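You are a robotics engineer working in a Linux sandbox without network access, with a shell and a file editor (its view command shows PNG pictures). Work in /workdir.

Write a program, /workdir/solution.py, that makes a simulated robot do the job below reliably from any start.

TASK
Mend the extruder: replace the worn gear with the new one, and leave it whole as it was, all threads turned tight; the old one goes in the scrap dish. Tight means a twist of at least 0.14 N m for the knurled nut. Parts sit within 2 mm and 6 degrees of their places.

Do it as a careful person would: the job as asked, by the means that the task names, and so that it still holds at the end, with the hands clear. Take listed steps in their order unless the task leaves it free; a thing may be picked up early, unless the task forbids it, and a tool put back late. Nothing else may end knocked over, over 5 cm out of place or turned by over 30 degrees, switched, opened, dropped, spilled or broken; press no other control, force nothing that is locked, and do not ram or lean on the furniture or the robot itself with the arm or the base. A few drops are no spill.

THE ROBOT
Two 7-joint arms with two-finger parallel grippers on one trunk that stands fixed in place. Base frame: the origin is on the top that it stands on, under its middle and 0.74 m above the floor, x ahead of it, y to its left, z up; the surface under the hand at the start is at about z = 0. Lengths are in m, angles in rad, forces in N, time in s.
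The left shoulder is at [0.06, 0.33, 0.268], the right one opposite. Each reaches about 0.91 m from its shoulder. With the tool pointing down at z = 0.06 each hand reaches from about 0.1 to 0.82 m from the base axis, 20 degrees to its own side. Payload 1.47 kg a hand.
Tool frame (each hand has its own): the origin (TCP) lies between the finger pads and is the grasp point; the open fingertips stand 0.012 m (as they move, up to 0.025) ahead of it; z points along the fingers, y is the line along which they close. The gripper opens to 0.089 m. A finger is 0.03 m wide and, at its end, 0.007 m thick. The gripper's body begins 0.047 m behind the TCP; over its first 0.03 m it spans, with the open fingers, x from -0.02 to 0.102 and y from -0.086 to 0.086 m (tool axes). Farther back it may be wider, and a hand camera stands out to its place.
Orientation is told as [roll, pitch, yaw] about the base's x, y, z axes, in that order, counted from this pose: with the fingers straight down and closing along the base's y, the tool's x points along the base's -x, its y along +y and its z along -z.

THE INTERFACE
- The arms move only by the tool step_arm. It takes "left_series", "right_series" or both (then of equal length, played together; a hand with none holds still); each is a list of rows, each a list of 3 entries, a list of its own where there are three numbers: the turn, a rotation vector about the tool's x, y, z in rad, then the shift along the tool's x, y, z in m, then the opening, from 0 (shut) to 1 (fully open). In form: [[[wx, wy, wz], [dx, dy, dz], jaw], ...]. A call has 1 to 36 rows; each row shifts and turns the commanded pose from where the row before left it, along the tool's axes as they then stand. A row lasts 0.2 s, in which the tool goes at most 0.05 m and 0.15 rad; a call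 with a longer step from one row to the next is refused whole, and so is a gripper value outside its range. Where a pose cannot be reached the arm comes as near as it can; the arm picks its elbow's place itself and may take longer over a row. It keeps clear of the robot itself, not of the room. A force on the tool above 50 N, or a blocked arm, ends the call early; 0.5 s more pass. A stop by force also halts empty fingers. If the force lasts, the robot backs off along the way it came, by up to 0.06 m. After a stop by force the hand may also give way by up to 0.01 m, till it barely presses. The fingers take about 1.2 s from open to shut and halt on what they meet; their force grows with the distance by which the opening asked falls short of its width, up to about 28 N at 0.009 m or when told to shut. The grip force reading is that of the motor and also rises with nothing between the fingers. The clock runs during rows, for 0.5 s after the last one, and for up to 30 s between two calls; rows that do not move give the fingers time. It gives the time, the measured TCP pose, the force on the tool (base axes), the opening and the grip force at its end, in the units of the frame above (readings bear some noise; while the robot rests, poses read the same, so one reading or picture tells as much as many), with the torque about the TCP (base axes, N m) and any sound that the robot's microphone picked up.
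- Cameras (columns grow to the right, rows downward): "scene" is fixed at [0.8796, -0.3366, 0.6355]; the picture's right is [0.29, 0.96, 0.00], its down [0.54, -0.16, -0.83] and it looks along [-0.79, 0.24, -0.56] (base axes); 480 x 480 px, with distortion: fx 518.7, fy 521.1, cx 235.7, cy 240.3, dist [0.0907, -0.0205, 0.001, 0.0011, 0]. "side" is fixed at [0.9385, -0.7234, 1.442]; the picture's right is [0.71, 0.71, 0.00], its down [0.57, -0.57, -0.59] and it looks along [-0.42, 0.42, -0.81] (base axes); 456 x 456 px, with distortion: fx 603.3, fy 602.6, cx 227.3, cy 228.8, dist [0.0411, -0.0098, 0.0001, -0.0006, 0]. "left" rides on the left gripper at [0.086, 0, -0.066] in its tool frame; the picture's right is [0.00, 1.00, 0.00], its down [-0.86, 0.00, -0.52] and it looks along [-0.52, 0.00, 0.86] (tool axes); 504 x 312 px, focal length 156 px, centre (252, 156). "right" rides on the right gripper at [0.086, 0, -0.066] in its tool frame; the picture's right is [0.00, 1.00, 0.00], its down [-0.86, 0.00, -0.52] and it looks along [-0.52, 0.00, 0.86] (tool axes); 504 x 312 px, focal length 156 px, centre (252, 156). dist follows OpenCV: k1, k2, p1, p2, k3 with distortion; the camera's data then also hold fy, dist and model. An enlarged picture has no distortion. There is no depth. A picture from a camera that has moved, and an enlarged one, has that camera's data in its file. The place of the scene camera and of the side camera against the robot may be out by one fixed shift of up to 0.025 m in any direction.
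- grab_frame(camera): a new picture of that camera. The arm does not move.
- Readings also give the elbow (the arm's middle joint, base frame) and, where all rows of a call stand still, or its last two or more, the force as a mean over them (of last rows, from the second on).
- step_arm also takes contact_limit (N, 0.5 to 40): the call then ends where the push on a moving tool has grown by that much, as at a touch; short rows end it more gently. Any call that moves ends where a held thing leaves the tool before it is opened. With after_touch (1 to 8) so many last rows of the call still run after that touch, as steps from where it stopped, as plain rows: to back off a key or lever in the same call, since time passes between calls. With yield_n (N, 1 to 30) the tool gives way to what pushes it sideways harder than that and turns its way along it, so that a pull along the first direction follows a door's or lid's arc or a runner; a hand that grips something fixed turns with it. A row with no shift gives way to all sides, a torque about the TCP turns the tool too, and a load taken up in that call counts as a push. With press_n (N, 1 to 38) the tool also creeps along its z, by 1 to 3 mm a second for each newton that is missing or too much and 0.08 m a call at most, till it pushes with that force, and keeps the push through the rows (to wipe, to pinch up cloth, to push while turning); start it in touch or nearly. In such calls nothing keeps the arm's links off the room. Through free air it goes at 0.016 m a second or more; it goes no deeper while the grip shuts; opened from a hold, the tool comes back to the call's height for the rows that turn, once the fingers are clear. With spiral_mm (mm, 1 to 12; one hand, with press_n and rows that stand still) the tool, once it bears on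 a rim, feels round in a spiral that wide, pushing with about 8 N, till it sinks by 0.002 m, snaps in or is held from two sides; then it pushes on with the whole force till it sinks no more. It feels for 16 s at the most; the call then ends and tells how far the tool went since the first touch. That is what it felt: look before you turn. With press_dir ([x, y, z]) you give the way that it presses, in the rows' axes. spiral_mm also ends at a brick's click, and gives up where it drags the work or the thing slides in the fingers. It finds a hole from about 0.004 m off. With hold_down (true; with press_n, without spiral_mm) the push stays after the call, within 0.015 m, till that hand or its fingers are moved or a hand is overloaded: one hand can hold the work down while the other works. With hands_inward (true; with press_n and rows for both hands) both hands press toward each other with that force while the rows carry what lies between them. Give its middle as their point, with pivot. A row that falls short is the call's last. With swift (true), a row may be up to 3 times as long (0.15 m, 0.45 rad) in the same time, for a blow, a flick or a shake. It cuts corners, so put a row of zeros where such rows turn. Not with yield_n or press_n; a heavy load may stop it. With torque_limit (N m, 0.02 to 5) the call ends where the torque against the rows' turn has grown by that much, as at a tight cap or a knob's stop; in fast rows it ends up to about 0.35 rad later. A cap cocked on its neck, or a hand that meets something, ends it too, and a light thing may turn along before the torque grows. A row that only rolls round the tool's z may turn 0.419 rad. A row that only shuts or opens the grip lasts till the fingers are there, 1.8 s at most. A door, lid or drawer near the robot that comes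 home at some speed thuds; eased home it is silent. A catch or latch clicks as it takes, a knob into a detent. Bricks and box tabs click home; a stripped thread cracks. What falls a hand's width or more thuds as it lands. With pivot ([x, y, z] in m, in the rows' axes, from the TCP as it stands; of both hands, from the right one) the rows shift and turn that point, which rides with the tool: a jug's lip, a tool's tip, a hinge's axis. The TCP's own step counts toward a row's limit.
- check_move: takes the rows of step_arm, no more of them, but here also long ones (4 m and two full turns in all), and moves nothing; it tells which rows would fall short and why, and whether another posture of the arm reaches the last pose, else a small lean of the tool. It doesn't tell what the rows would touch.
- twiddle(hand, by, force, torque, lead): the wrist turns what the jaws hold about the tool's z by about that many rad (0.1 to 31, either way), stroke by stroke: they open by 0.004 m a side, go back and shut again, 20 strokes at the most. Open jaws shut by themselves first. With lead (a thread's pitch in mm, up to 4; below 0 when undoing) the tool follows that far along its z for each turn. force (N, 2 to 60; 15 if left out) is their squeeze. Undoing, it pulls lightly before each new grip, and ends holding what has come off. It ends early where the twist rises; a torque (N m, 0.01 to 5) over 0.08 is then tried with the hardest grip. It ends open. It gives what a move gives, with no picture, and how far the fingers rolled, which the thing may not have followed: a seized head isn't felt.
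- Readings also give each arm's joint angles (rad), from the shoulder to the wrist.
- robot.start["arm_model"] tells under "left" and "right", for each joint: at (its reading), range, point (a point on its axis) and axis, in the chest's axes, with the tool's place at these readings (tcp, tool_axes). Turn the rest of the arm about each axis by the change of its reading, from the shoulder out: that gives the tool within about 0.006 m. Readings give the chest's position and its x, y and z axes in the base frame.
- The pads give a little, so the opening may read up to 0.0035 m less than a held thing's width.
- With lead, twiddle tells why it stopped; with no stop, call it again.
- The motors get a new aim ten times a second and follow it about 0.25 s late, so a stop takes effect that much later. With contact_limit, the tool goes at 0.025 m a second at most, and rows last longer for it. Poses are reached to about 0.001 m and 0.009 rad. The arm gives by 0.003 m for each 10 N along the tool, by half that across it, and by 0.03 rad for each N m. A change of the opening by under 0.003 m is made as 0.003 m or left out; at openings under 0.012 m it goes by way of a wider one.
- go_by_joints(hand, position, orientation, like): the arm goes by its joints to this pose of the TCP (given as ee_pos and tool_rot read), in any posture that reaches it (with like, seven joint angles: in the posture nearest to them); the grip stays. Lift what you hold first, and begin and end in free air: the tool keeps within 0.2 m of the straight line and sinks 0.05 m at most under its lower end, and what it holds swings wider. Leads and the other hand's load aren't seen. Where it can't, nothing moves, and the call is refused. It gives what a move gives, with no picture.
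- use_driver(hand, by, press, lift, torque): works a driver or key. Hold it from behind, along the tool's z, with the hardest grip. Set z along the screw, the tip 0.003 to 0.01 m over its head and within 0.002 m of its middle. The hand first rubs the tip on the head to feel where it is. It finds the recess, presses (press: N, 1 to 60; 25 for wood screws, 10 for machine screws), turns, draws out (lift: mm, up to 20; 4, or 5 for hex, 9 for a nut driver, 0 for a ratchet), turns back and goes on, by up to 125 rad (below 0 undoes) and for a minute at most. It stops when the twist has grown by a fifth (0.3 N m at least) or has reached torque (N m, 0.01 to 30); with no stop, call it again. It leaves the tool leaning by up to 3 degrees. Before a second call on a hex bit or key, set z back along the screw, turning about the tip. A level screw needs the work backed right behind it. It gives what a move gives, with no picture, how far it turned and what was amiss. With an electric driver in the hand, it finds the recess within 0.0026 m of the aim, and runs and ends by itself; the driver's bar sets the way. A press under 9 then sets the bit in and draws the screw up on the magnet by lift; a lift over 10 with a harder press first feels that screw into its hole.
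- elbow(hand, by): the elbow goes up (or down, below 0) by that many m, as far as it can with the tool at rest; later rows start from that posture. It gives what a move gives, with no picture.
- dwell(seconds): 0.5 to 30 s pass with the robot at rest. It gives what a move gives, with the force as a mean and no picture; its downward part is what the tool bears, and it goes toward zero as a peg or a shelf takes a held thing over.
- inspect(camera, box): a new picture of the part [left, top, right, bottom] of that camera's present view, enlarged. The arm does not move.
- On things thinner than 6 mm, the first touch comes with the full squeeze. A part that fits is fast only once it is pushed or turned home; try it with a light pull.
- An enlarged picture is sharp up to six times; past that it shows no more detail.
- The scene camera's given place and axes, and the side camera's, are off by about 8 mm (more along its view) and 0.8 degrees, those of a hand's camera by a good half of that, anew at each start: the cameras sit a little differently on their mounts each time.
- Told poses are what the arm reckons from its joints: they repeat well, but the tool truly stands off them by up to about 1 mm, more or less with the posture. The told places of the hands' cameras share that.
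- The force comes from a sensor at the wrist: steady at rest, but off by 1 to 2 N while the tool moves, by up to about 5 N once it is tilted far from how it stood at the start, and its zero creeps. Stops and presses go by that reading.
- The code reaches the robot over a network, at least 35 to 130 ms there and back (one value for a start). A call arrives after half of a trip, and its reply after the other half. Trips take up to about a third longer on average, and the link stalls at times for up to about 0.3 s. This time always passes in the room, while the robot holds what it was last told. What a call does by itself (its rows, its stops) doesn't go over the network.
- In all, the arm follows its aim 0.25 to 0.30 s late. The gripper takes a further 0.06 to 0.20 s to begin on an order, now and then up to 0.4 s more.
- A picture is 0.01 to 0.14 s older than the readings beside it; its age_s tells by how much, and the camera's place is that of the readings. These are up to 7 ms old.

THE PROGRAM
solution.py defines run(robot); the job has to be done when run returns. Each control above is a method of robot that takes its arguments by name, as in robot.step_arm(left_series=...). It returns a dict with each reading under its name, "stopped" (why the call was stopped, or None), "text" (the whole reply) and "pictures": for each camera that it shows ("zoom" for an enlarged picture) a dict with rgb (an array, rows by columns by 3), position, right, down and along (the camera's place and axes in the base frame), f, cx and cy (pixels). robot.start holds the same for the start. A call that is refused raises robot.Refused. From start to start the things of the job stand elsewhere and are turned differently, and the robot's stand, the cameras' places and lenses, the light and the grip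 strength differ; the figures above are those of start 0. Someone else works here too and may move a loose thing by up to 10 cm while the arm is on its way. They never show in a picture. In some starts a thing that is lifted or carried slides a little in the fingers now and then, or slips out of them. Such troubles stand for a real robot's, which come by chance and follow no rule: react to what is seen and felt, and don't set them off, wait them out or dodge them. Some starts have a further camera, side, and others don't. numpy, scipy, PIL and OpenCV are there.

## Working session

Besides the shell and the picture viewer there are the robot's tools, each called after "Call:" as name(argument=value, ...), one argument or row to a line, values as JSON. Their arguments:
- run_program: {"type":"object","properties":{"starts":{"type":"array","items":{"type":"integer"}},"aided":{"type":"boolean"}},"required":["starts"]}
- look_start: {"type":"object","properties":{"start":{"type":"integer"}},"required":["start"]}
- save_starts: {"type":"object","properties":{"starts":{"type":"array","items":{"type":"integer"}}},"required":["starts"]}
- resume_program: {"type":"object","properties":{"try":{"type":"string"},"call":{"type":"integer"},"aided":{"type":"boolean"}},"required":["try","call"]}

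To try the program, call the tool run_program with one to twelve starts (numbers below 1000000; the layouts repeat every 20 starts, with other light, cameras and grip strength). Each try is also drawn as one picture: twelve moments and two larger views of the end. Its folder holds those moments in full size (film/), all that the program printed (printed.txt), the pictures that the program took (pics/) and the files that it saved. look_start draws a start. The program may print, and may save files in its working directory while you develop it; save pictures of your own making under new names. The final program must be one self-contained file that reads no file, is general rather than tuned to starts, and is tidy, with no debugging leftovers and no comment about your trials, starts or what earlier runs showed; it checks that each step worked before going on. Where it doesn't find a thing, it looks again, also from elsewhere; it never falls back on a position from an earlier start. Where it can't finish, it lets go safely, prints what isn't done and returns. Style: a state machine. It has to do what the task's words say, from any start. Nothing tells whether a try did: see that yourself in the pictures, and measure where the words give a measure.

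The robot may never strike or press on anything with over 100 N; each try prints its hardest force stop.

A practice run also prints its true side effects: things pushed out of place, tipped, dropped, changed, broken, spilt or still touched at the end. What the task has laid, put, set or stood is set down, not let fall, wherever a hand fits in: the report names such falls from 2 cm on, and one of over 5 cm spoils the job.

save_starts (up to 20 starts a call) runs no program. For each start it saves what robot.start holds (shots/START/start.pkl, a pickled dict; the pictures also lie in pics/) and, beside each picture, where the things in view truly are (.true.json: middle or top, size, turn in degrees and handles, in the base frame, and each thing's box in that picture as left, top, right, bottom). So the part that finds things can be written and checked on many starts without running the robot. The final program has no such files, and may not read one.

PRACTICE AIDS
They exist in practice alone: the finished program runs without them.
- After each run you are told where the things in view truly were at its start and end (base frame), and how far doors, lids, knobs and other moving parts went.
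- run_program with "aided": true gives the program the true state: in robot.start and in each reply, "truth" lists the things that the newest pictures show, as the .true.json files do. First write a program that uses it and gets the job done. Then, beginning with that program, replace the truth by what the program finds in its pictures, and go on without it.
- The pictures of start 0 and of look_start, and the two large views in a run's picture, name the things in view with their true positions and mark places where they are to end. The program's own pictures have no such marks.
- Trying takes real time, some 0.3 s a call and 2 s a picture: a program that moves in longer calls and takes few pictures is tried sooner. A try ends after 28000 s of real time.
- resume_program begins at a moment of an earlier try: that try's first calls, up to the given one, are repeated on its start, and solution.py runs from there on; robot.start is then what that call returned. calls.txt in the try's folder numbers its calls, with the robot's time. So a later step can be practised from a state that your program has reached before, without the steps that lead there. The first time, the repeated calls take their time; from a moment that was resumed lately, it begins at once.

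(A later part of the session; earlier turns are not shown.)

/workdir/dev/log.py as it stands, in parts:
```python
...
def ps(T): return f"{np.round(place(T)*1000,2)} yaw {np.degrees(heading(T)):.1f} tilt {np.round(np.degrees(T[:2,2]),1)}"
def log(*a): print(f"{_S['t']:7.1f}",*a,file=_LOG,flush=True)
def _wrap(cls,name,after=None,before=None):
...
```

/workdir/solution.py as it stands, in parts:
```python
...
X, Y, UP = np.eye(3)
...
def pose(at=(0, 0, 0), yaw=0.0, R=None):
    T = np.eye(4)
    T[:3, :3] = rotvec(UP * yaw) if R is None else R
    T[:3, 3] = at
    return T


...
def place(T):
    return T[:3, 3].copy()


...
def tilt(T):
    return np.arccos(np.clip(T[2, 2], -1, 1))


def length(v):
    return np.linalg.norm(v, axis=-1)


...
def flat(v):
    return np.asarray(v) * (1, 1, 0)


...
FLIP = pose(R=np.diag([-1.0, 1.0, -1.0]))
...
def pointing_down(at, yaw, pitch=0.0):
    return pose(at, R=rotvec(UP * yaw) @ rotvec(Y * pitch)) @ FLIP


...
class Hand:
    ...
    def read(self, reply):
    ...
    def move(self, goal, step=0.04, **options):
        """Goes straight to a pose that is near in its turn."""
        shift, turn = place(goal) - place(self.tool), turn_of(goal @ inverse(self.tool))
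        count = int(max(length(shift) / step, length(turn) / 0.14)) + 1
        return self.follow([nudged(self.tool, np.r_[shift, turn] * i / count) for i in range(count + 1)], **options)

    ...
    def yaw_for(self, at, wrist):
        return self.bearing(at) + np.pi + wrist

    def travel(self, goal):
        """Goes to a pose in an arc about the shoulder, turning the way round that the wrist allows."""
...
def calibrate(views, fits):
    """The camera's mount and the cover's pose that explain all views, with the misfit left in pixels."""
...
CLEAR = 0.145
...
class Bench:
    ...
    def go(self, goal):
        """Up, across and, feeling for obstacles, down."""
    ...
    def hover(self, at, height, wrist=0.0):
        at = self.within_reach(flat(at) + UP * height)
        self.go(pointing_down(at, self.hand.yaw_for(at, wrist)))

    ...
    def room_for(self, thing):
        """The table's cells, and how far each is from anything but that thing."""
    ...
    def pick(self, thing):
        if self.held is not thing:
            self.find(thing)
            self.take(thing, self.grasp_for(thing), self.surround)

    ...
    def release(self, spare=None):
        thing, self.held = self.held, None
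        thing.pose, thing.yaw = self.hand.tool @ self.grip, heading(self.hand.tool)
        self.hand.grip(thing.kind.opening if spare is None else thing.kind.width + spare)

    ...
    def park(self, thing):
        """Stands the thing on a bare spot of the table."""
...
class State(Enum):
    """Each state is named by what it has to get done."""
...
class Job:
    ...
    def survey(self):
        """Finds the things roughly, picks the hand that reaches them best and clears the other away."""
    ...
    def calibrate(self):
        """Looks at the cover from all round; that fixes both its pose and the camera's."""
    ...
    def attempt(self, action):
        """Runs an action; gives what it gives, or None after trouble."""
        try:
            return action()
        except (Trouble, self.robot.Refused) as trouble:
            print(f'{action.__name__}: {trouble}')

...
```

```bash
cd /workdir && cut -c1-170 runs/033_start29/log.txt | sed 's/q3 [-0-9.]* //' | grep -v "detect" | head -130
```

```text
  162.4      . l [378.8 549.4 299.5] y1.15 wr-2.30 ex-0.02 F [ 0.1  0.2 -0.1] Tz 0.0 w 0.0887  
  162.4      . r [ 380.  -163.1  145.4] y0.20 wr2.40 ex0.11 F [-0.7 -0.6 -0.2] Tz 0.0 w 0.042  
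  169.6      . r [ 343.9 -124.3  238.3] y2.17 wr-1.67 ex0.02 F [-0.4 -0.6 -0.1] Tz 0.0 w 0.042  
  172.8      . r [ 343.3 -123.6  239.6] y-2.51 wr-0.18 ex0.04 F [-0.5 -0.4  0.2] Tz 0.01 w 0.042  
  175.9      . r [ 343.7 -124.   239.9] y-0.91 wr1.27 ex0.08 F [-0.3 -0.3  0. ] Tz 0.0 w 0.042  
  181.8      . r [ 381.1 -200.4  143.7] y1.92 wr-1.71 ex0.04 F [-0.4 -0.5  0. ] Tz 0.01 w 0.042  
  181.8    accept nut v6 False q0.20 [ 368.62 -194.26    7.77] yaw 11.5 tilt [-0.9 -2. ]
  181.8   HUNT nut [ 0.38  -0.2    0.013]
  185.3      . r [ 380.1 -199.   199.4] y-2.75 wr-0.24 ex0.03 F [-0.2 -0.4 -0.2] Tz 0.01 w 0.042  
  185.3    accept nut v8 True q0.90 [ 399.72 -271.07   -1.58] yaw 178.0 tilt [-0.3 -0.1]
  185.3   STUDY [ 0.3998 -0.2711  0.0034]
  189.9      . r [ 399.6 -271.1  144.9] y1.31 wr-2.11 ex0.03 F [-0.2 -0.4  0. ] Tz 0.01 w 0.042  
  193.7      . r [ 399.9 -271.   145.1] y-2.96 wr-0.24 ex0.04 F [-0.1 -0.3 -0.3] Tz 0.01 w 0.042  
  197.4      . r [ 400. -271.  145.] y-0.97 wr1.53 ex0.06 F [-0.2 -0.3 -0.2] Tz 0.01 w 0.042  
  197.4    accept nut v10 True q0.72 [ 399.92 -270.44   -0.32] yaw 178.0 tilt [0.5 0.7]
  197.4   TIP [ 399.92 -270.44   -0.32] yaw 178.0 tilt [0.5 0.7]
  197.4    lanes 60 [(array([ 0.375 ,  0.025 , -0.0007]), np.float64(5.586621530118411)), (array([ 0.48  , -0.275 , -0.0007]), np.float64(4.87180409655419))]
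  200.0      . r [ 399.9 -271.   144.8] y-0.97 wr1.53 ex0.06 F [-0.3 -0.4 -0.2] Tz 0.01 w 0.034  
  203.4      . r [ 412.  -264.2  145.4] y-2.65 wr0.14 ex0.09 F [-0.3 -0.3 -0.2] Tz 0.0 w 0.034  
  207.8      . r [ 411.8 -263.8   51.2] y-2.66 wr0.33 ex0.13 F [-0.3 -0.4 -0.3] Tz 0.0 w 0.034  
  209.6      . r [ 407.4 -266.8   27.5] y-2.65 wr0.41 ex0.14 F [-0.5 -0.2 -0.6] Tz 0.02 w 0.034  
  210.9      . r [ 407.5 -266.9   27.8] y-2.65 wr0.40 ex0.14 F [-0.5 -0.5 -0.1] Tz 0.01 w 0.0213  
  212.9      . r [ 407.1 -267.1   48. ] y-2.65 wr0.33 ex0.13 F [-0.3 -0.5 -0.5] Tz 0.01 w 0.0213  
  212.9    grip nut v12 True q0.65 [  2.59   0.1  -29.74] yaw -29.6 tilt [-11.2  -0.3] | at [ 399.85 -271.14   19.49]
  214.3      . r [ 407.5 -268.1  145.3] y-2.65 wr0.12 ex0.08 F [-0.1 -0.5 -0.6] Tz 0.0 w 0.0213  
  218.2      . r [391.5  11.6 144.6] y-0.70 wr1.72 ex0.10 F [-0.3 -0.4 -0.5] Tz 0.01 w 0.0213  
  220.8      . r [391.9  12.4 145.4] y-0.69 wr2.58 ex0.23 F [-0.3 -0.1 -0.8] Tz 0.0 w 0.0213  
  225.9      . r [392.3   9.8  35.2] y-0.70 wr2.73 ex0.27 F [-0.3 -0.1 -0.6] Tz -0.02 w 0.0213  
  228.3      . r [392.2  10.7  22.4] y-0.70 wr2.75 ex0.27 F [-0.4 -0.3  0. ] Tz -0.03 w 0.0213 stopped in row 7 (right hand): FORCE 
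  229.5      . r [392.2  10.6  22.3] y-0.70 wr2.75 ex0.27 F [-0.2 -0.2 -0.5] Tz -0.03 w 0.0285  
  231.5      . r [391.5  11.2  52.2] y-0.70 wr2.71 ex0.26 F [-0.3 -0.1 -0.4] Tz -0.04 w 0.0285  
  232.8      . r [391.5  11.1 145.1] y-0.69 wr2.58 ex0.23 F [-0.8 -0.2 -0.7] Tz -0.07 w 0.0285  
  235.2      . r [392.4  11.2 145.7] y-0.70 wr1.71 ex0.11 F [-0.1 -0.4 -0.1] Tz 0.01 w 0.0285  
  235.2   TIPPED [371.21  28.14  10.22] yaw -45.4 tilt [-43.4  36. ]
  235.2   STUDY [0.375  0.025  0.0111]
  236.4      . r [374.   24.4 144.1] y-0.29 wr2.05 ex0.10 F [-0.2 -0.6  0. ] Tz 0.01 w 0.0285  
  240.2      . r [376.2  24.9 144.4] y-2.30 wr0.10 ex0.10 F [-0.3 -0.5 -0.1] Tz 0.01 w 0.0285  
  244.0      . r [374.4  26.  144.7] y1.99 wr-1.84 ex0.09 F [-0.3 -0.6  0. ] Tz 0.02 w 0.0285  
  244.0    accept nut v14 True q0.64 [373.66  26.6   10.44] yaw -40.4 tilt [-43.7  37. ]
  244.0   TIP [373.66  26.6   10.44] yaw -40.4 tilt [-43.7  37. ]
  244.0    lanes 60 [(array([ 0.375 ,  0.025 , -0.0007]), np.float64(5.586621530118411)), (array([ 0.48  , -0.275 , -0.0007]), np.float64(4.87180409655419))]
  246.8      . r [374.4  26.  144.7] y1.99 wr-1.84 ex0.09 F [-0.4 -0.4 -0.1] Tz 0.01 w 0.0345  
  253.0      . r [366.3  32.8 144.8] y-0.70 wr1.40 ex0.10 F [-0.1 -0.5  0.1] Tz 0.03 w 0.0345  
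  257.5      . r [366.   33.1  52.1] y-0.70 wr1.42 ex0.11 F [-0.2 -0.6  0. ] Tz 0.04 w 0.0345  
  259.4      . r [369.5  29.7  27.3] y-0.71 wr1.44 ex0.11 F [-0.4 -0.5  0.2] Tz 0.04 w 0.0345  
  260.8      . r [369.5  30.7  27.5] y-0.71 wr1.44 ex0.11 F [-0.1 -0.7  0.9] Tz 0.03 w 0.0213  
  262.9      . r [368.8  30.2  47.2] y-0.70 wr1.43 ex0.11 F [-0.4 -0.5 -0.4] Tz 0.03 w 0.0213  
  262.9    grip nut v16 True q0.80 [  2.36   0.08 -19.02] yaw 11.2 tilt [-56.3  -0.4] | at [372.9   26.2   29.65]
  264.3      . r [369.1  30.6 144.6] y-0.70 wr1.40 ex0.10 F [-0.7 -0.4 -0.2] Tz 0.04 w 0.0 stopped in row 3 (right hand): the held thing left the tool 
  264.3 TROUBLE stopped in row 3 (right hand): the held thing left the tool; the commanded pose is now the measured one
  265.8      . r [369.1  30.9 144.8] y-0.70 wr1.40 ex0.10 F [-0.3 -0.3  0. ] Tz 0.03 w 0.034  
  267.1      . r [369.   30.9 144.8] y-0.70 wr1.40 ex0.10 F [-0.3 -0.3  0.1] Tz 0.03 w 0.042  
  267.9      . r [369.1  30.9 144.8] y-0.70 wr1.40 ex0.10 F [-0.3 -0.3  0. ] Tz 0.03 w 0.042  
  267.9   STUDY [0.3777 0.0236 0.1264]
  269.6      . r [377.9  24.2 145.7] y-0.30 wr2.06 ex0.11 F [-0.4 -0.5 -0.2] Tz 0.02 w 0.042  
  273.4      . r [377.7  23.6 143.4] y-2.30 wr0.08 ex0.10 F [-0.5 -0.5 -0.2] Tz 0.02 w 0.042  
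  277.2      . r [377.9  23.1 145.5] y1.98 wr-1.89 ex0.10 F [-0.7 -0.5  0.1] Tz 0.02 w 0.042  
  277.2    accept nut v18 False q0.15 [366.86  21.05  23.09] yaw -27.7 tilt [ 50.5 -27.1]
  277.2   HUNT nut [0.3738 0.0269 0.1264]
  282.6      . r [374.3  27.8 199.2] y-2.29 wr0.03 ex0.10 F [-0.4 -0.2 -0.5] Tz 0.02 w 0.042  
  282.6    accept nut v21 True q0.86 [352.21  29.03  -1.7 ] yaw 178.0 tilt [-0.3 -0.3]
  282.6   STUDY [0.3522 0.0291 0.0033]
  286.8      . r [352.2  29.  143.5] y-0.26 wr2.04 ex0.10 F [-0.4 -0.6 -0.1] Tz 0.02 w 0.042  
  290.6      . r [352.2  29.2 145.6] y-2.25 wr0.07 ex0.09 F [-0.4 -0.6  0.1] Tz 0.02 w 0.042  
  294.4      . r [351.8  28.8 143.5] y2.03 wr-1.91 ex0.09 F [-0.3 -0.5  0.2] Tz 0.02 w 0.042  
  294.4    accept nut v23 True q0.86 [352.58  29.67  -0.12] yaw 177.8 tilt [0.1 0.1]
  294.4   TIP [352.58  29.67  -0.12] yaw 177.8 tilt [0.1 0.1]
  294.4    lanes 60 [(array([ 0.375 ,  0.025 , -0.0007]), np.float64(5.586621530118411)), (array([ 0.48  , -0.275 , -0.0007]), np.float64(4.87180409655419))]
  296.9      . r [351.7  29.  143.5] y2.03 wr-1.91 ex0.09 F [-0.3 -0.6  0.1] Tz 0.02 w 0.034  
  300.2      . r [365.8  33.7 145.1] y-2.82 wr-0.32 ex0.11 F [-0.4 -0.6 -0.1] Tz 0.01 w 0.034  
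  304.5      . r [365.2  34.   52.1] y-2.82 wr-0.22 ex0.12 F [-0.3 -0.6 -0.3] Tz 0.01 w 0.034  
  306.2      . r [361.   31.9  28.3] y-2.82 wr-0.19 ex0.13 F [-0.3 -0.6 -0.4] Tz 0.01 w 0.034  
  307.4      . r [361.   31.9  28.2] y-2.82 wr-0.20 ex0.12 F [-0.3 -0.7 -0.4] Tz 0.0 w 0.022  
  309.5      . r [360.4  32.2  48.6] y-2.82 wr-0.22 ex0.12 F [-0.3 -0.5 -0.5] Tz 0.0 w 0.022  
  309.5    grip nut v25 True q0.64 [  3.19   0.15 -30.21] yaw -35.0 tilt [-10.6  -0.2] | at [352.12  29.41  19.53]
  315.6      . r [361.1  31.9 145.8] y-2.82 wr-0.34 ex0.11 F [-0.3 -0.8 -0.3] Tz 0.0 w 0.022  
  319.9      . r [392.2  10.4 144.3] y-0.69 wr1.71 ex0.11 F [-0.2 -0.6 -0.4] Tz 0.02 w 0.022  
  322.4      . r [391.1  10.8 145.2] y-0.70 wr2.57 ex0.23 F [-0.3 -0.3 -0.9] Tz -0.04 w 0.022  
  327.5      . r [392.1  10.   35.8] y-0.70 wr2.72 ex0.27 F [-0.4 -0.5 -0.9] Tz -0.06 w 0.022  
  329.8      . r [391.4  11.8  23.5] y-0.70 wr2.73 ex0.28 F [-0.1 -0.5  0.7] Tz -0.02 w 0.022 stopped in row 7 (right hand): FORCE 
  331.2      . r [391.3  11.8  23.5] y-0.70 wr2.74 ex0.28 F [-0.4 -0.4 -0.5] Tz -0.05 w 0.0275  
  333.2      . r [391.7  11.3  53.8] y-0.70 wr2.70 ex0.27 F [-0.1 -0.2 -0.7] Tz -0.03 w 0.0275  
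  334.5      . r [391.3  10.5 145.3] y-0.69 wr2.57 ex0.23 F [-0.5 -0.4 -0.3] Tz -0.08 w 0.0275  
  336.9      . r [393.3  10.6 144.6] y-0.69 wr1.71 ex0.11 F [-0.2 -0.7 -0.2] Tz 0.01 w 0.0275  
  336.9   TIPPED [371.22  28.15  10.15] yaw -47.0 tilt [-43.3  36.1]
  336.9   STUDY [0.375 0.025 0.011]
  338.2      . r [374.   25.5 144.6] y-0.30 wr2.04 ex0.11 F [-1.  -1.1  0.1] Tz 0.02 w 0.0275  
  342.0      . r [375.4  24.3 144.8] y-2.30 wr0.07 ex0.10 F [-0.3 -0.6 -0.1] Tz 0.03 w 0.0275  
  345.8      . r [375.6  24.8 145. ] y1.99 wr-1.88 ex0.09 F [-0.7 -0.5 -0.4] Tz 0.02 w 0.0275  
  345.8    accept nut v27 True q0.72 [373.76  28.94  11.05] yaw -40.0 tilt [-44.   36.7]
  345.8   TIP [373.76  28.94  11.05] yaw -40.0 tilt [-44.   36.7]
  345.8    lanes 60 [(array([ 0.375 ,  0.025 , -0.0007]), np.float64(5.586621530118411)), (array([ 0.48  , -0.275 , -0.0007]), np.float64(4.87180409655419))]
  348.7      . r [375.9  24.6 145.3] y1.99 wr-1.87 ex0.09 F [-0.3 -0.5 -0.3] Tz 0.01 w 0.0335  
  354.9      . r [365.4  35.8 145.4] y-0.70 wr1.38 ex0.10 F [-0.3 -0.2  0.3] Tz 0.03 w 0.0335  
  359.3      . r [365.7  34.9  52.3] y-0.70 wr1.38 ex0.11 F [-0.2 -0.4  0.1] Tz 0.03 w 0.0335  
  360.9      . r [370.1  32.4  28.1] y-0.69 wr1.42 ex0.12 F [-0.3 -0.6  0.1] Tz 0.04 w 0.0335  
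  362.4      . r [370.2  32.6  28.2] y-0.69 wr1.42 ex0.12 F [-0.3 -0.5  0.1] Tz 0.04 w 0.0213  
  364.4      . r [370.1  32.2  48.1] y-0.69 wr1.41 ex0.12 F [-0.3 -0.8 -0.4] Tz 0.03 w 0.0213  
  364.4    grip nut v29 True q0.80 [  2.13   0.15 -19.5 ] yaw 19.0 tilt [-56.3   0.1] | at [373.85  28.79  29.67]
  365.9      . r [370.2  32.4 145.1] y-0.69 wr1.40 ex0.10 F [-0.4 -0.3 -1. ] Tz 0.03 w 0.0213  
  366.9      . r [387.1  14.9 144.8] y-0.69 wr1.68 ex0.11 F [-0.2 -0.6 -0.3] Tz 0.01 w 0.0213  
  369.5      . r [387.9  13.8 145.5] y-0.70 wr2.57 ex0.23 F [-0.2 -0.2 -0.7] Tz -0.03 w 0.0213  
  374.6      . r [387.5  14.7  34.3] y-0.70 wr2.72 ex0.27 F [-0.3 -0.4 -0.7] Tz -0.05 w 0.0213  
  376.8      . r [388.3  14.3  22.6] y-0.70 wr2.73 ex0.28 F [-0.5 -0.4  0.1] Tz -0.03 w 0.0213 stopped in row 7 (right hand): FORCE 
  378.5      . r [387.3  14.8  22.2] y-0.70 wr2.73 ex0.28 F [-0.3 -0.4 -0.3] Tz -0.05 w 0.0285  
  380.4      . r [387.3  14.5  52. ] y-0.70 wr2.69 ex0.27 F [-0.4 -0.4 -0.8] Tz -0.06 w 0.0285  
  381.6      . r [388.   14.  145.9] y-0.69 wr2.56 ex0.23 F [ 0.1 -0.2 -0.2] Tz -0.01 w 0.0285  
  384.1      . r [387.9  14.8 145.1] y-0.70 wr1.69 ex0.11 F [-0.5 -0.6 -0.2] Tz 0.02 w 0.0285  
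  384.1   TIPPED [375.    25.    12.31] yaw -0.0 tilt [0. 0.]
  384.9      . r [375.1  24.8 144.6] y-0.70 wr1.65 ex0.11 F [-0.3 -0.9 -0.4] Tz 0.01 w 0.0285  
  384.9    accept nut v30 True q0.96 [377.95  23.23  11.3 ] yaw 5.7 tilt [-0.3  0.3]
  386.2      . r [374.7  24.9 144.4] y-0.70 wr1.65 ex0.11 F [-0.3 -0.7 -0.1] Tz 0.01 w 0.0345  
  387.0      . r [377.8  23.5 145.6] y-0.77 wr1.59 ex0.11 F [-0.5 -0.7 -0.1] Tz 0.02 w 0.0345  
  391.4      . r [377.8  22.6  50.9] y-0.77 wr1.69 ex0.12 F [-0.4 -0.5  0. ] Tz 0.02 w 0.0345  
  393.1      . r [378.2  23.4  26.9] y-0.77 wr1.72 ex0.13 F [-0.4 -0.7  0. ] Tz 0.02 w 0.0345  
  393.1    accept nut v31 True q0.97 [377.16  23.81  12.47] yaw 5.8 tilt [-0.1 -0.1]
  394.1      . r [376.7  23.2  26.8] y-0.77 wr1.71 ex0.13 F [-0.6 -1.  -0.5] Tz 0.02 w 0.0345  
  395.6      . r [376.9  23.5  27.3] y-0.77 wr1.71 ex0.13 F [-0.3 -0.4  0. ] Tz 0.02 w 0.0215  
  397.6      . r [377.   23.6  47.2] y-0.77 wr1.69 ex0.13 F [-0.6 -0.7 -0.5] Tz 0.01 w 0.0215  
  397.6    grip nut v32 True q0.86 [  0.29   0.09 -15.34] yaw 49.7 tilt [ 0.1 -0.1] | at [376.8   23.64  32.54]
  397.6    spot nut [ 0.365   0.025  -0.0007]
  399.2      . r [377.9  24.1 144.7] y-0.77 wr1.58 ex0.11 F [-0.2 -0.2 -0.2] Tz 0.02 w 0.0215  
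  400.0      . r [363.7  25.4 144.7] y-0.77 wr1.55 ex0.10 F [-0.5 -0.4 -0.6] Tz 0.01 w 0.0215  
  403.9      . r [365.8  25.1  62.5] y-0.77 wr1.65 ex0.12 F [-0.4 -0.7 -0.4] Tz 0.02 w 0.0215  
  403.9    grip nut v33 True q0.88 [  0.51   0.09 -15.58] yaw 49.6 tilt [0.1 0. ] | at [365.43  24.85  47.38]
  407.6      . r [365.4  25.1  27.5] y-0.77 wr1.68 ex0.13 F [-0.2 -0.5  0.4] Tz 0.02 w 0.0215 stopped in row 15 (right hand): FORCE 
  409.0      . r [365.3  25.1  27.4] y-0.77 wr1.68 ex0.13 F [-0.3 -0.4  0. ] Tz 0.02 w 0.0335  
  410.7      . r [365.2  24.1  67.3] y-0.77 wr1.62 ex0.12 F [-0.3 -0.7  0. ] Tz 0.02 w 0.0335  
  410.7    accept nut v34 True q0.81 [365.36  24.68  11.93] yaw 5.4 tilt [ 0.1 -0.1]
```

```bash
cd /workdir && cat > dev/x_drop.py <<'EOF'

_wrap(Bench,'free_lanes',lambda r,b,t: log('   lanes',len(r),r[:1]))
_wrap(Bench,'tip',lambda r,b,t: log('  TIPPED',ps(t.pose)),lambda b,t: (log('  TIP',ps(t.pose)),print(f'    tip {t.name} tilt {np.degrees(tilt(t.pose)):.0f} at',place(t.pose).round(3))))
_wrap(Bench,'study',None,lambda b,t,at: log('  STUDY',at))
def snap(robot,name):
    r=robot.grab_frame(camera='scene')
    cv2.imwrite(f'{name}.png',r['pictures']['scene']['rgb'][:,:,::-1]); return r.get('truth')
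def get(j,thing):
    b=j.bench; t0=_S['t']; log('GET',thing.name)
    for i in range(6):
        try: b.pick(thing); print(f'  got {thing.name} after {_S["t"]-t0:.0f} s',ps(FLIP@b.grip)); return True
        except Trouble as e: print('    trouble',e); log('TROUBLE',e); j.attempt(b.recover)
        except Lost as e: print('    LOST',e); return False
    print('  FAILED'); return False
def drop(j,rng,k,pitches):
    b,h=j.bench,j.hand; thing=b.held
    cells,room=b.room_for(thing); c=cells[(room>0.04)&(length(flat(cells-place(b.frame.pose)))<0.2)&(length(flat(cells-h.shoulder))>0.3)&(cells[...,0]>0.22)]
    at=flat(c[rng.integers(len(c))])+UP*CLEAR
    yaw=h.yaw_for(at,rng.uniform(-1.5,1.5)); pitch=rng.uniform(*pitches)
    b.go(pointing_down(at,yaw)); h.move(pointing_down(at,yaw,pitch))
    thing.loose=True; b.release(); thing.pose=pose(at); h.move(pointing_down(at,yaw))
    b.hover(at,0.25); tr=snap(j.robot,f'drop{k}')
    print(f'drop {k} {thing.name} at',at.round(3),f't {_S["t"]:.0f}',[t.get('middle') for t in tr or [] if t.get('name','').endswith(thing.name.split()[-1])])
def run(robot):
    j=Job(robot); j.survey(); j.calibrate(); b=j.bench; h=j.hand
    rng=np.random.default_rng(int(abs(place(b.frame.pose)[1])*1000)+SEED)
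    k=0
    if 'g' in WHAT:
      if get(j,b.new_gear):
        for i in range(N):
            drop(j,rng,k,(0.7,1.5)); k+=1
            if not get(j,b.new_gear): break
        else: b.park(b.new_gear)
    if 'n' in WHAT or 'c' in WHAT:
        st=State.UNDO_NUT
        while st is not State.PARK_COVER:
            f=j.attempt(getattr(j,st.name.lower()))
            if f is None: j.attempt(b.recover)
            st=f or st
            if st is State.PARK_NUT and f and 'n' in WHAT:
                for i in range(N//2):
                    drop(j,rng,k,(0,1.5)); k+=1
                    if not get(j,j.nut): return
    if 'c' in WHAT and get(j,b.cover):
        for i in range(N):
            drop(j,rng,k,(0,0.7)); k+=1
            if not get(j,b.cover): break
EOF
(cat src/[a-g]_*.py dev/log.py dev/x_drop.py; echo "WHAT='g';N=4;SEED=0") > solution.py; python3 dev/sum.py runs/028* | sed 's/rej([^)]*)//g' | cut -c1-150; for r in runs/028*; do sed -n 18p $r/log.txt | cut -c1-30; done
```

```text
028_start20 l t 696.7 elbow -0.0309 misfit0.54 dish0.234 HUNT(new gear) aims1/10.24 aims1/9.44 t4.37 aims1/3.69 tw:ok0.279 t4.44 aims1/4.06 tw:ok0.017
028_start22 l t 720.9 elbow -0.0228 misfit0.80 dish0.239 HUNT(new gear) aims1/10.61 aims1/9.68 t4.25 aims1/3.74 tw:ok0.157 t4.41 aims1/3.95 tw:ok0.279
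028_start23 r t 740.2 elbow -0.0649 misfit0.35 dish0.24 HUNT(new gear)        aims1/10.42 aims4/8.57 t4.4 aims1/3.24 tw:NO0.506 tw:ok0.017 t4.42 aims1
028_start24 r t 701.8 elbow -0.0371 misfit0.56 dish0.239 HUNT(new gear) aims1/10.29 
   !! 394.3 TROUBLE fit_cover Trouble('stopped in row 6 (right hand): the held thing left the tool; the commanded pose is now the measured one')
    HUNT(cover)  aims1/8.67 t3.91 aims1/3.48 tw:ok0.279 t4.64 aims1/3.66 tw:ok0.279 dish0.24
028_start26 r t 674.8 elbow -0.1101 misfit0.39 dish0.245 HUNT(new gear)       aims1/9.84 aims1/8.56 t4.27 aims1/3.65 tw:ok0.279 t4.53 aims1/3.56 tw:ok
028_start27 r t 675.7 elbow -0.0651 misfit0.30 dish0.236 HUNT(new gear) aims1/11.83 aims1/8.8 t4.27 aims1/3.49 tw:ok0.035 t4.51 aims1/3.81 tw:NO0.506 
028_start28 r t 710.7 elbow -0.0279 misfit1.41 dish0.247 HUNT(new gear) aims1/9.85 aims1/9.48 t4.16 aims1/3.57 tw:ok0.279 t4.27 aims1/3.45 tw:ok0.017 
028_start29 r t 796.3 elbow -0.1742 misfit0.42 
   !! 159.1 TROUBLE park_nut Trouble('stopped in row 6 (right hand): the held thing left the tool; the commanded pose is now the measured one')
    HUNT(nut)          
   !! 216.7 TROUBLE park_nut Trouble('the nut does not stand where it was put')
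   
   !! 238.4 TROUBLE park_nut Trouble('stopped in row 3 (right hand): the held thing left the tool; the commanded pose is now the measured one')
    HUNT(nut)                                      
   !! 419.3 TROUBLE park_nut Trouble('stopped in row 12 (right hand): the arm was blocked (upper arm on something outside); the commanded pose is now 
    HUNT(nut)                                     
   !! 600.5 TROUBLE park_nut Trouble('stopped in row 11 (right hand): the arm was blocked (upper arm on something outside); the commanded pose is now 
    HUNT(nut)                                       
   !! 793.6 TROUBLE park_nut Trouble('stopped in row 11 (right hand): the arm was blocked (upper arm on something outside); the commanded pose is now 
  
028_start30 r t 704.0 elbow -0.0311 misfit0.45 dish0.236 HUNT(new gear) aims1/9.76 aims1/8.21 t4.39 aims1/3.71 tw:NO0.489 tw:ok0.017 t4.46 aims1/3.61 
028_start37 l t 728.2 elbow -0.081 misfit0.41 dish0.243 HUNT(new gear)    aims2/10.92 aims1/9.93 t5.01 aims1/4.15 tw:ok0.279  
   !! 578.5 TROUBLE start_nut Trouble('the nut is not between the fingers')
    HUNT(nut) t5.26 aims1/4.48 tw:ok0.279 dish0.241
    7.2      . l [ 254.7 -109.
    5.6      . l [ 262.4 -147.
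   10.1      . r [ 331.7 -193.
    7.4      . r [336.2 -53.9 
    7.3      . r [ 239.3 -101.
    8.1      . r [ 373.  -103.
    9.7      . r [ 319.4 -201.
    8.2      . r [ 306.4 -139.
    8.4      . r [ 347.7 -132.
    6.8      . l [217.6 -83.2 
```

Call:
run_program(
  starts=[20,22,23,26],
  aided=true,
)

```text
start 20: the program crashed; ended at 1 s after 6 calls; force stops 0; side effects: none; picture: runs/034_start20/film.png
truly, at the start (base frame, m): extruder middle [0.271, -0.154, 0.045], turned 110.0 degrees; new gear middle [0.434, 0.093, 0.015], turned 76.0 degrees; extruder cover middle [0.269, -0.15, 0.08], turned 110.0 degrees; knurled nut middle [0.282, -0.185, 0.09], turned 110.0 degrees; knurled nut middle [0.257, -0.115, 0.09], turned 110.0 degrees; worn gear middle [0.267, -0.145, 0.067], turned 110.0 degrees; scrap dish top [0.332, 0.079, 0.01], turned 135.0 degrees; parts board middle [0.409, 0.098, 0.009], turned 87.0 degrees; scrap dish middle [0.332, 0.079, 0.017], turned -45.0 degrees
truly, at the end (base frame, m): extruder middle [0.271, -0.154, 0.045], turned 110.0 degrees; new gear middle [0.434, 0.093, 0.015], turned 76.0 degrees; extruder cover middle [0.269, -0.15, 0.08], turned 110.0 degrees; knurled nut middle [0.282, -0.185, 0.09], turned 110.0 degrees; knurled nut middle [0.257, -0.115, 0.09], turned 110.0 degrees; worn gear middle [0.267, -0.145, 0.067], turned 110.0 degrees; scrap dish top [0.332, 0.079, 0.01], turned 135.0 degrees; parts board middle [0.409, 0.098, 0.009], turned 87.0 degrees; scrap dish middle [0.332, 0.079, 0.017], turned -45.0 degrees
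Traceback (most recent call last):
  File "solution.py", line 1602, in run
    j=Job(robot); j.survey(); j.calibrate(); b=j.bench; h=j.hand
                  ~~~~~~~~^^
  File "solution.py", line 1194, in survey
    idle.travel(pointing_down((0.38, 0.55 * idle.sign, 0.3), idle.yaw_for((0.38, 0.55 * idle.sign), idle.wrist)))
                                                             ~~~~~~~~~~~~^^^^^^^^^^^^^^^^^^^^^^^^^^^^^^^^^^^^^^
  File "solution.py", line 443, in yaw_for
    return self.bearing(at) + np.pi + wrist
           ~~~~~~~~~~~~^^^^
  File "solution.py", line 436, in bearing
    return np.arctan2(at[..., 1] - self.shoulder[1], at[..., 0] - self.shoulder[0])
                      ~~^^^^^^^^
TypeError: tuple indices must be integers or slices, not tuple

start 22: the program crashed; ended at 1 s after 6 calls; force stops 0; side effects: none; picture: runs/034_start22/film.png
truly, at the start (base frame, m): extruder middle [0.281, -0.217, 0.045], turned 120.0 degrees; new gear middle [0.33, 0.055, 0.015], turned -75.0 degrees; extruder cover middle [0.279, -0.214, 0.08], turned 120.0 degrees; knurled nut middle [0.297, -0.246, 0.09], turned 120.0 degrees; knurled nut middle [0.26, -0.182, 0.09], turned 120.0 degrees; worn gear middle [0.276, -0.209, 0.067], turned 120.0 degrees; scrap dish top [0.258, 0.008, 0.01], turned 8.0 degrees; scrap dish middle [0.258, 0.008, 0.017], turned -172.0 degrees; parts board middle [0.303, 0.05, 0.009], turned 103.0 degrees
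truly, at the end (base frame, m): extruder middle [0.281, -0.217, 0.045], turned 120.0 degrees; new gear middle [0.33, 0.055, 0.015], turned -75.0 degrees; extruder cover middle [0.279, -0.214, 0.08], turned 120.0 degrees; knurled nut middle [0.297, -0.246, 0.09], turned 120.0 degrees; knurled nut middle [0.26, -0.182, 0.09], turned 120.0 degrees; worn gear middle [0.276, -0.209, 0.067], turned 120.0 degrees; scrap dish top [0.258, 0.008, 0.01], turned 8.0 degrees; scrap dish middle [0.258, 0.008, 0.017], turned -172.0 degrees; parts board middle [0.303, 0.05, 0.009], turned 103.0 degrees
Traceback (most recent call last):
  File "solution.py", line 1602, in run
    j=Job(robot); j.survey(); j.calibrate(); b=j.bench; h=j.hand
                  ~~~~~~~~^^
  File "solution.py", line 1194, in survey
    idle.travel(pointing_down((0.38, 0.55 * idle.sign, 0.3), idle.yaw_for((0.38, 0.55 * idle.sign), idle.wrist)))
                                                             ~~~~~~~~~~~~^^^^^^^^^^^^^^^^^^^^^^^^^^^^^^^^^^^^^^
  File "solution.py", line 443, in yaw_for
    return self.bearing(at) + np.pi + wrist
           ~~~~~~~~~~~~^^^^
  File "solution.py", line 436, in bearing
    return np.arctan2(at[..., 1] - self.shoulder[1], at[..., 0] - self.shoulder[0])
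                      ~~^^^^^^^^
TypeError: tuple indices must be integers or slices, not tuple

start 23: the program crashed; ended at 0 s after 6 calls; force stops 0; side effects: none; picture: runs/034_start23/film.png
truly, at the start (base frame, m): extruder middle [0.381, -0.181, 0.045], turned 105.0 degrees; new gear middle [0.389, 0.016, 0.015], turned -85.0 degrees; extruder cover middle [0.38, -0.177, 0.08], turned 105.0 degrees; knurled nut middle [0.389, -0.212, 0.09], turned 105.0 degrees; knurled nut middle [0.37, -0.141, 0.09], turned 105.0 degrees; worn gear middle [0.378, -0.171, 0.067], turned 105.0 degrees; scrap dish top [0.264, 0.047, 0.01], turned -112.0 degrees; parts board middle [0.305, 0.03, 0.009], turned 68.0 degrees; scrap dish middle [0.264, 0.047, 0.017], turned 68.0 degrees
truly, at the end (base frame, m): extruder middle [0.381, -0.181, 0.045], turned 105.0 degrees; new gear middle [0.389, 0.016, 0.015], turned -85.0 degrees; extruder cover middle [0.38, -0.177, 0.08], turned 105.0 degrees; knurled nut middle [0.389, -0.212, 0.09], turned 105.0 degrees; knurled nut middle [0.37, -0.141, 0.09], turned 105.0 degrees; worn gear middle [0.378, -0.171, 0.067], turned 105.0 degrees; scrap dish top [0.264, 0.047, 0.01], turned -112.0 degrees; parts board middle [0.305, 0.03, 0.009], turned 68.0 degrees; scrap dish middle [0.264, 0.047, 0.017], turned 68.0 degrees
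Traceback (most recent call last):
  File "solution.py", line 1602, in run
    j=Job(robot); j.survey(); j.calibrate(); b=j.bench; h=j.hand
                  ~~~~~~~~^^
  File "solution.py", line 1194, in survey
    idle.travel(pointing_down((0.38, 0.55 * idle.sign, 0.3), idle.yaw_for((0.38, 0.55 * idle.sign), idle.wrist)))
                                                             ~~~~~~~~~~~~^^^^^^^^^^^^^^^^^^^^^^^^^^^^^^^^^^^^^^
  File "solution.py", line 443, in yaw_for
    return self.bearing(at) + np.pi + wrist
           ~~~~~~~~~~~~^^^^
  File "solution.py", line 436, in bearing
    return np.arctan2(at[..., 1] - self.shoulder[1], at[..., 0] - self.shoulder[0])
                      ~~^^^^^^^^
TypeError: tuple indices must be integers or slices, not tuple

start 26: the program crashed; ended at 0 s after 6 calls; force stops 0; side effects: none; picture: runs/034_start26/film.png
truly, at the start (base frame, m): extruder middle [0.267, -0.045, 0.045], turned -179.0 degrees; new gear middle [0.353, 0.145, 0.01], turned 147.0 degrees; extruder cover middle [0.263, -0.045, 0.08], turned -179.0 degrees; knurled nut middle [0.3, -0.045, 0.09], turned -179.0 degrees; knurled nut middle [0.226, -0.046, 0.09], turned -179.0 degrees; worn gear middle [0.257, -0.046, 0.067], turned -179.0 degrees; scrap dish top [0.168, 0.084, 0.009], turned 33.0 degrees; parts board middle [0.246, 0.15, 0.009], turned 93.0 degrees; scrap dish middle [0.168, 0.083, 0.016], turned -147.0 degrees
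truly, at the end (base frame, m): extruder middle [0.267, -0.045, 0.045], turned -179.0 degrees; new gear middle [0.353, 0.145, 0.01], turned 147.0 degrees; extruder cover middle [0.263, -0.045, 0.08], turned -179.0 degrees; knurled nut middle [0.3, -0.045, 0.09], turned -179.0 degrees; knurled nut middle [0.226, -0.046, 0.09], turned -179.0 degrees; worn gear middle [0.257, -0.046, 0.067], turned -179.0 degrees; scrap dish top [0.168, 0.084, 0.009], turned 33.0 degrees; parts board middle [0.246, 0.15, 0.009], turned 93.0 degrees; scrap dish middle [0.168, 0.083, 0.016], turned -147.0 degrees
Traceback (most recent call last):
  File "solution.py", line 1602, in run
    j=Job(robot); j.survey(); j.calibrate(); b=j.bench; h=j.hand
                  ~~~~~~~~^^
  File "solution.py", line 1194, in survey
    idle.travel(pointing_down((0.38, 0.55 * idle.sign, 0.3), idle.yaw_for((0.38, 0.55 * idle.sign), idle.wrist)))
                                                             ~~~~~~~~~~~~^^^^^^^^^^^^^^^^^^^^^^^^^^^^^^^^^^^^^^
  File "solution.py", line 443, in yaw_for
    return self.bearing(at) + np.pi + wrist
           ~~~~~~~~~~~~^^^^
  File "solution.py", line 436, in bearing
    return np.arctan2(at[..., 1] - self.shoulder[1], at[..., 0] - self.shoulder[0])
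                      ~~^^^^^^^^
TypeError: tuple indices must be integers or slices, not tuple
```

```bash
cd /workdir && python3 - <<'EOF'
p='src/g_job.py'; s=open(p).read()
s=s.replace("""        idle.travel(pointing_down((0.38, 0.55 * idle.sign, 0.3), idle.yaw_for((0.38, 0.55 * idle.sign), idle.wrist)))
""","""        aside = np.array([0.38, 0.55 * idle.sign, 0.3])
        idle.travel(pointing_down(aside, idle.yaw_for(aside, idle.wrist)))
""")
open(p,'w').write(s)
EOF
python3 -m pyflakes --version 2>/dev/null; (cat src/[a-g]_*.py dev/log.py dev/x_drop.py; echo "WHAT='g';N=4;SEED=0") > solution.py
```

```text
(no output)
```

Call:
run_program(
  starts=[20,23],
  aided=true,
)

```text
start 20: the program ran to its end; ended at 104 s after 90 calls; force stops 0; side effects: none; picture: runs/035_start20/film.png
truly, at the start (base frame, m): extruder middle [0.271, -0.154, 0.045], turned 110.0 degrees; new gear middle [0.434, 0.093, 0.015], turned 76.0 degrees; extruder cover middle [0.269, -0.15, 0.08], turned 110.0 degrees; knurled nut middle [0.282, -0.185, 0.09], turned 110.0 degrees; knurled nut middle [0.257, -0.115, 0.09], turned 110.0 degrees; worn gear middle [0.267, -0.145, 0.067], turned 110.0 degrees; scrap dish top [0.332, 0.079, 0.01], turned 135.0 degrees; parts board middle [0.409, 0.098, 0.009], turned 87.0 degrees; scrap dish middle [0.332, 0.079, 0.017], turned -45.0 degrees
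truly, at the end (base frame, m): extruder middle [0.271, -0.154, 0.045], turned 110.0 degrees; new gear middle [0.354, -0.334, 0.009], turned 158.0 degrees; extruder cover middle [0.269, -0.15, 0.08], turned 110.0 degrees; knurled nut middle [0.282, -0.185, 0.09], turned 110.0 degrees; knurled nut middle [0.257, -0.115, 0.09], turned 110.0 degrees; worn gear middle [0.267, -0.145, 0.067], turned 110.0 degrees; scrap dish top [0.332, 0.079, 0.01], turned 135.0 degrees; scrap dish middle [0.332, 0.079, 0.017], turned -45.0 degrees
  got new gear after 17 s [ -0.07  -0.23 -18.17] yaw -150.4 tilt [ 0.2 -0.1]
drop 0 new gear at [ 0.375 -0.315  0.145] t 70 [None, None]
    trouble the hand cannot reach the place
    trouble the hand cannot reach the place
    trouble the hand cannot reach the place
    trouble the hand cannot reach the place
    trouble the hand cannot reach the place
    trouble the hand cannot reach the place
  FAILED

start 23: the program ran to its end; ended at 232 s after 149 calls; force stops 0; side effects: none; picture: runs/035_start23/film.png
truly, at the start (base frame, m): extruder middle [0.381, -0.181, 0.045], turned 105.0 degrees; new gear middle [0.389, 0.016, 0.015], turned -85.0 degrees; extruder cover middle [0.38, -0.177, 0.08], turned 105.0 degrees; knurled nut middle [0.389, -0.212, 0.09], turned 105.0 degrees; knurled nut middle [0.37, -0.141, 0.09], turned 105.0 degrees; worn gear middle [0.378, -0.171, 0.067], turned 105.0 degrees; scrap dish top [0.264, 0.047, 0.01], turned -112.0 degrees; parts board middle [0.305, 0.03, 0.009], turned 68.0 degrees; scrap dish middle [0.264, 0.047, 0.017], turned 68.0 degrees
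truly, at the end (base frame, m): extruder middle [0.381, -0.181, 0.045], turned 105.0 degrees; new gear middle [0.223, 0.201, 0.009], turned -41.0 degrees; extruder cover middle [0.38, -0.177, 0.08], turned 105.0 degrees; knurled nut middle [0.389, -0.212, 0.09], turned 105.0 degrees; knurled nut middle [0.37, -0.141, 0.09], turned 105.0 degrees; worn gear middle [0.378, -0.171, 0.067], turned 105.0 degrees; scrap dish top [0.264, 0.047, 0.01], turned -112.0 degrees; scrap dish middle [0.264, 0.047, 0.017], turned 68.0 degrees; parts board middle [0.306, 0.03, 0.009], turned 68.0 degrees; orange t-shirt middle [0.285, 0.466, 0.026], its own corners (two of the hem, then the upper outer ends) [[0.374, 0.419, 0.002], [0.257, 0.537, 0.002], [0.238, 0.515, 0.016], [0.307, 0.392, 0.001]], the middle of its top edge [0.177, 0.53, 0.008], 20% lying open
  got new gear after 32 s [ -0.71  -0.26 -18.18] yaw 129.9 tilt [ 0.5 -0.3]
drop 0 new gear at [ 0.27  -0.09   0.145] t 90 [None, None]
    tip new gear tilt 180 at [ 0.289 -0.055 -0.001]
    trouble a finger met something beside the new gear
    tip new gear tilt 180 at [ 0.289 -0.055 -0.001]
    trouble a finger met something beside the new gear
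    tip new gear tilt 180 at [ 0.289 -0.055 -0.001]
    trouble the hand cannot reach the place
    trouble the hand cannot reach the place
    trouble the hand cannot reach the place
    trouble the hand cannot reach the place
  FAILED
```

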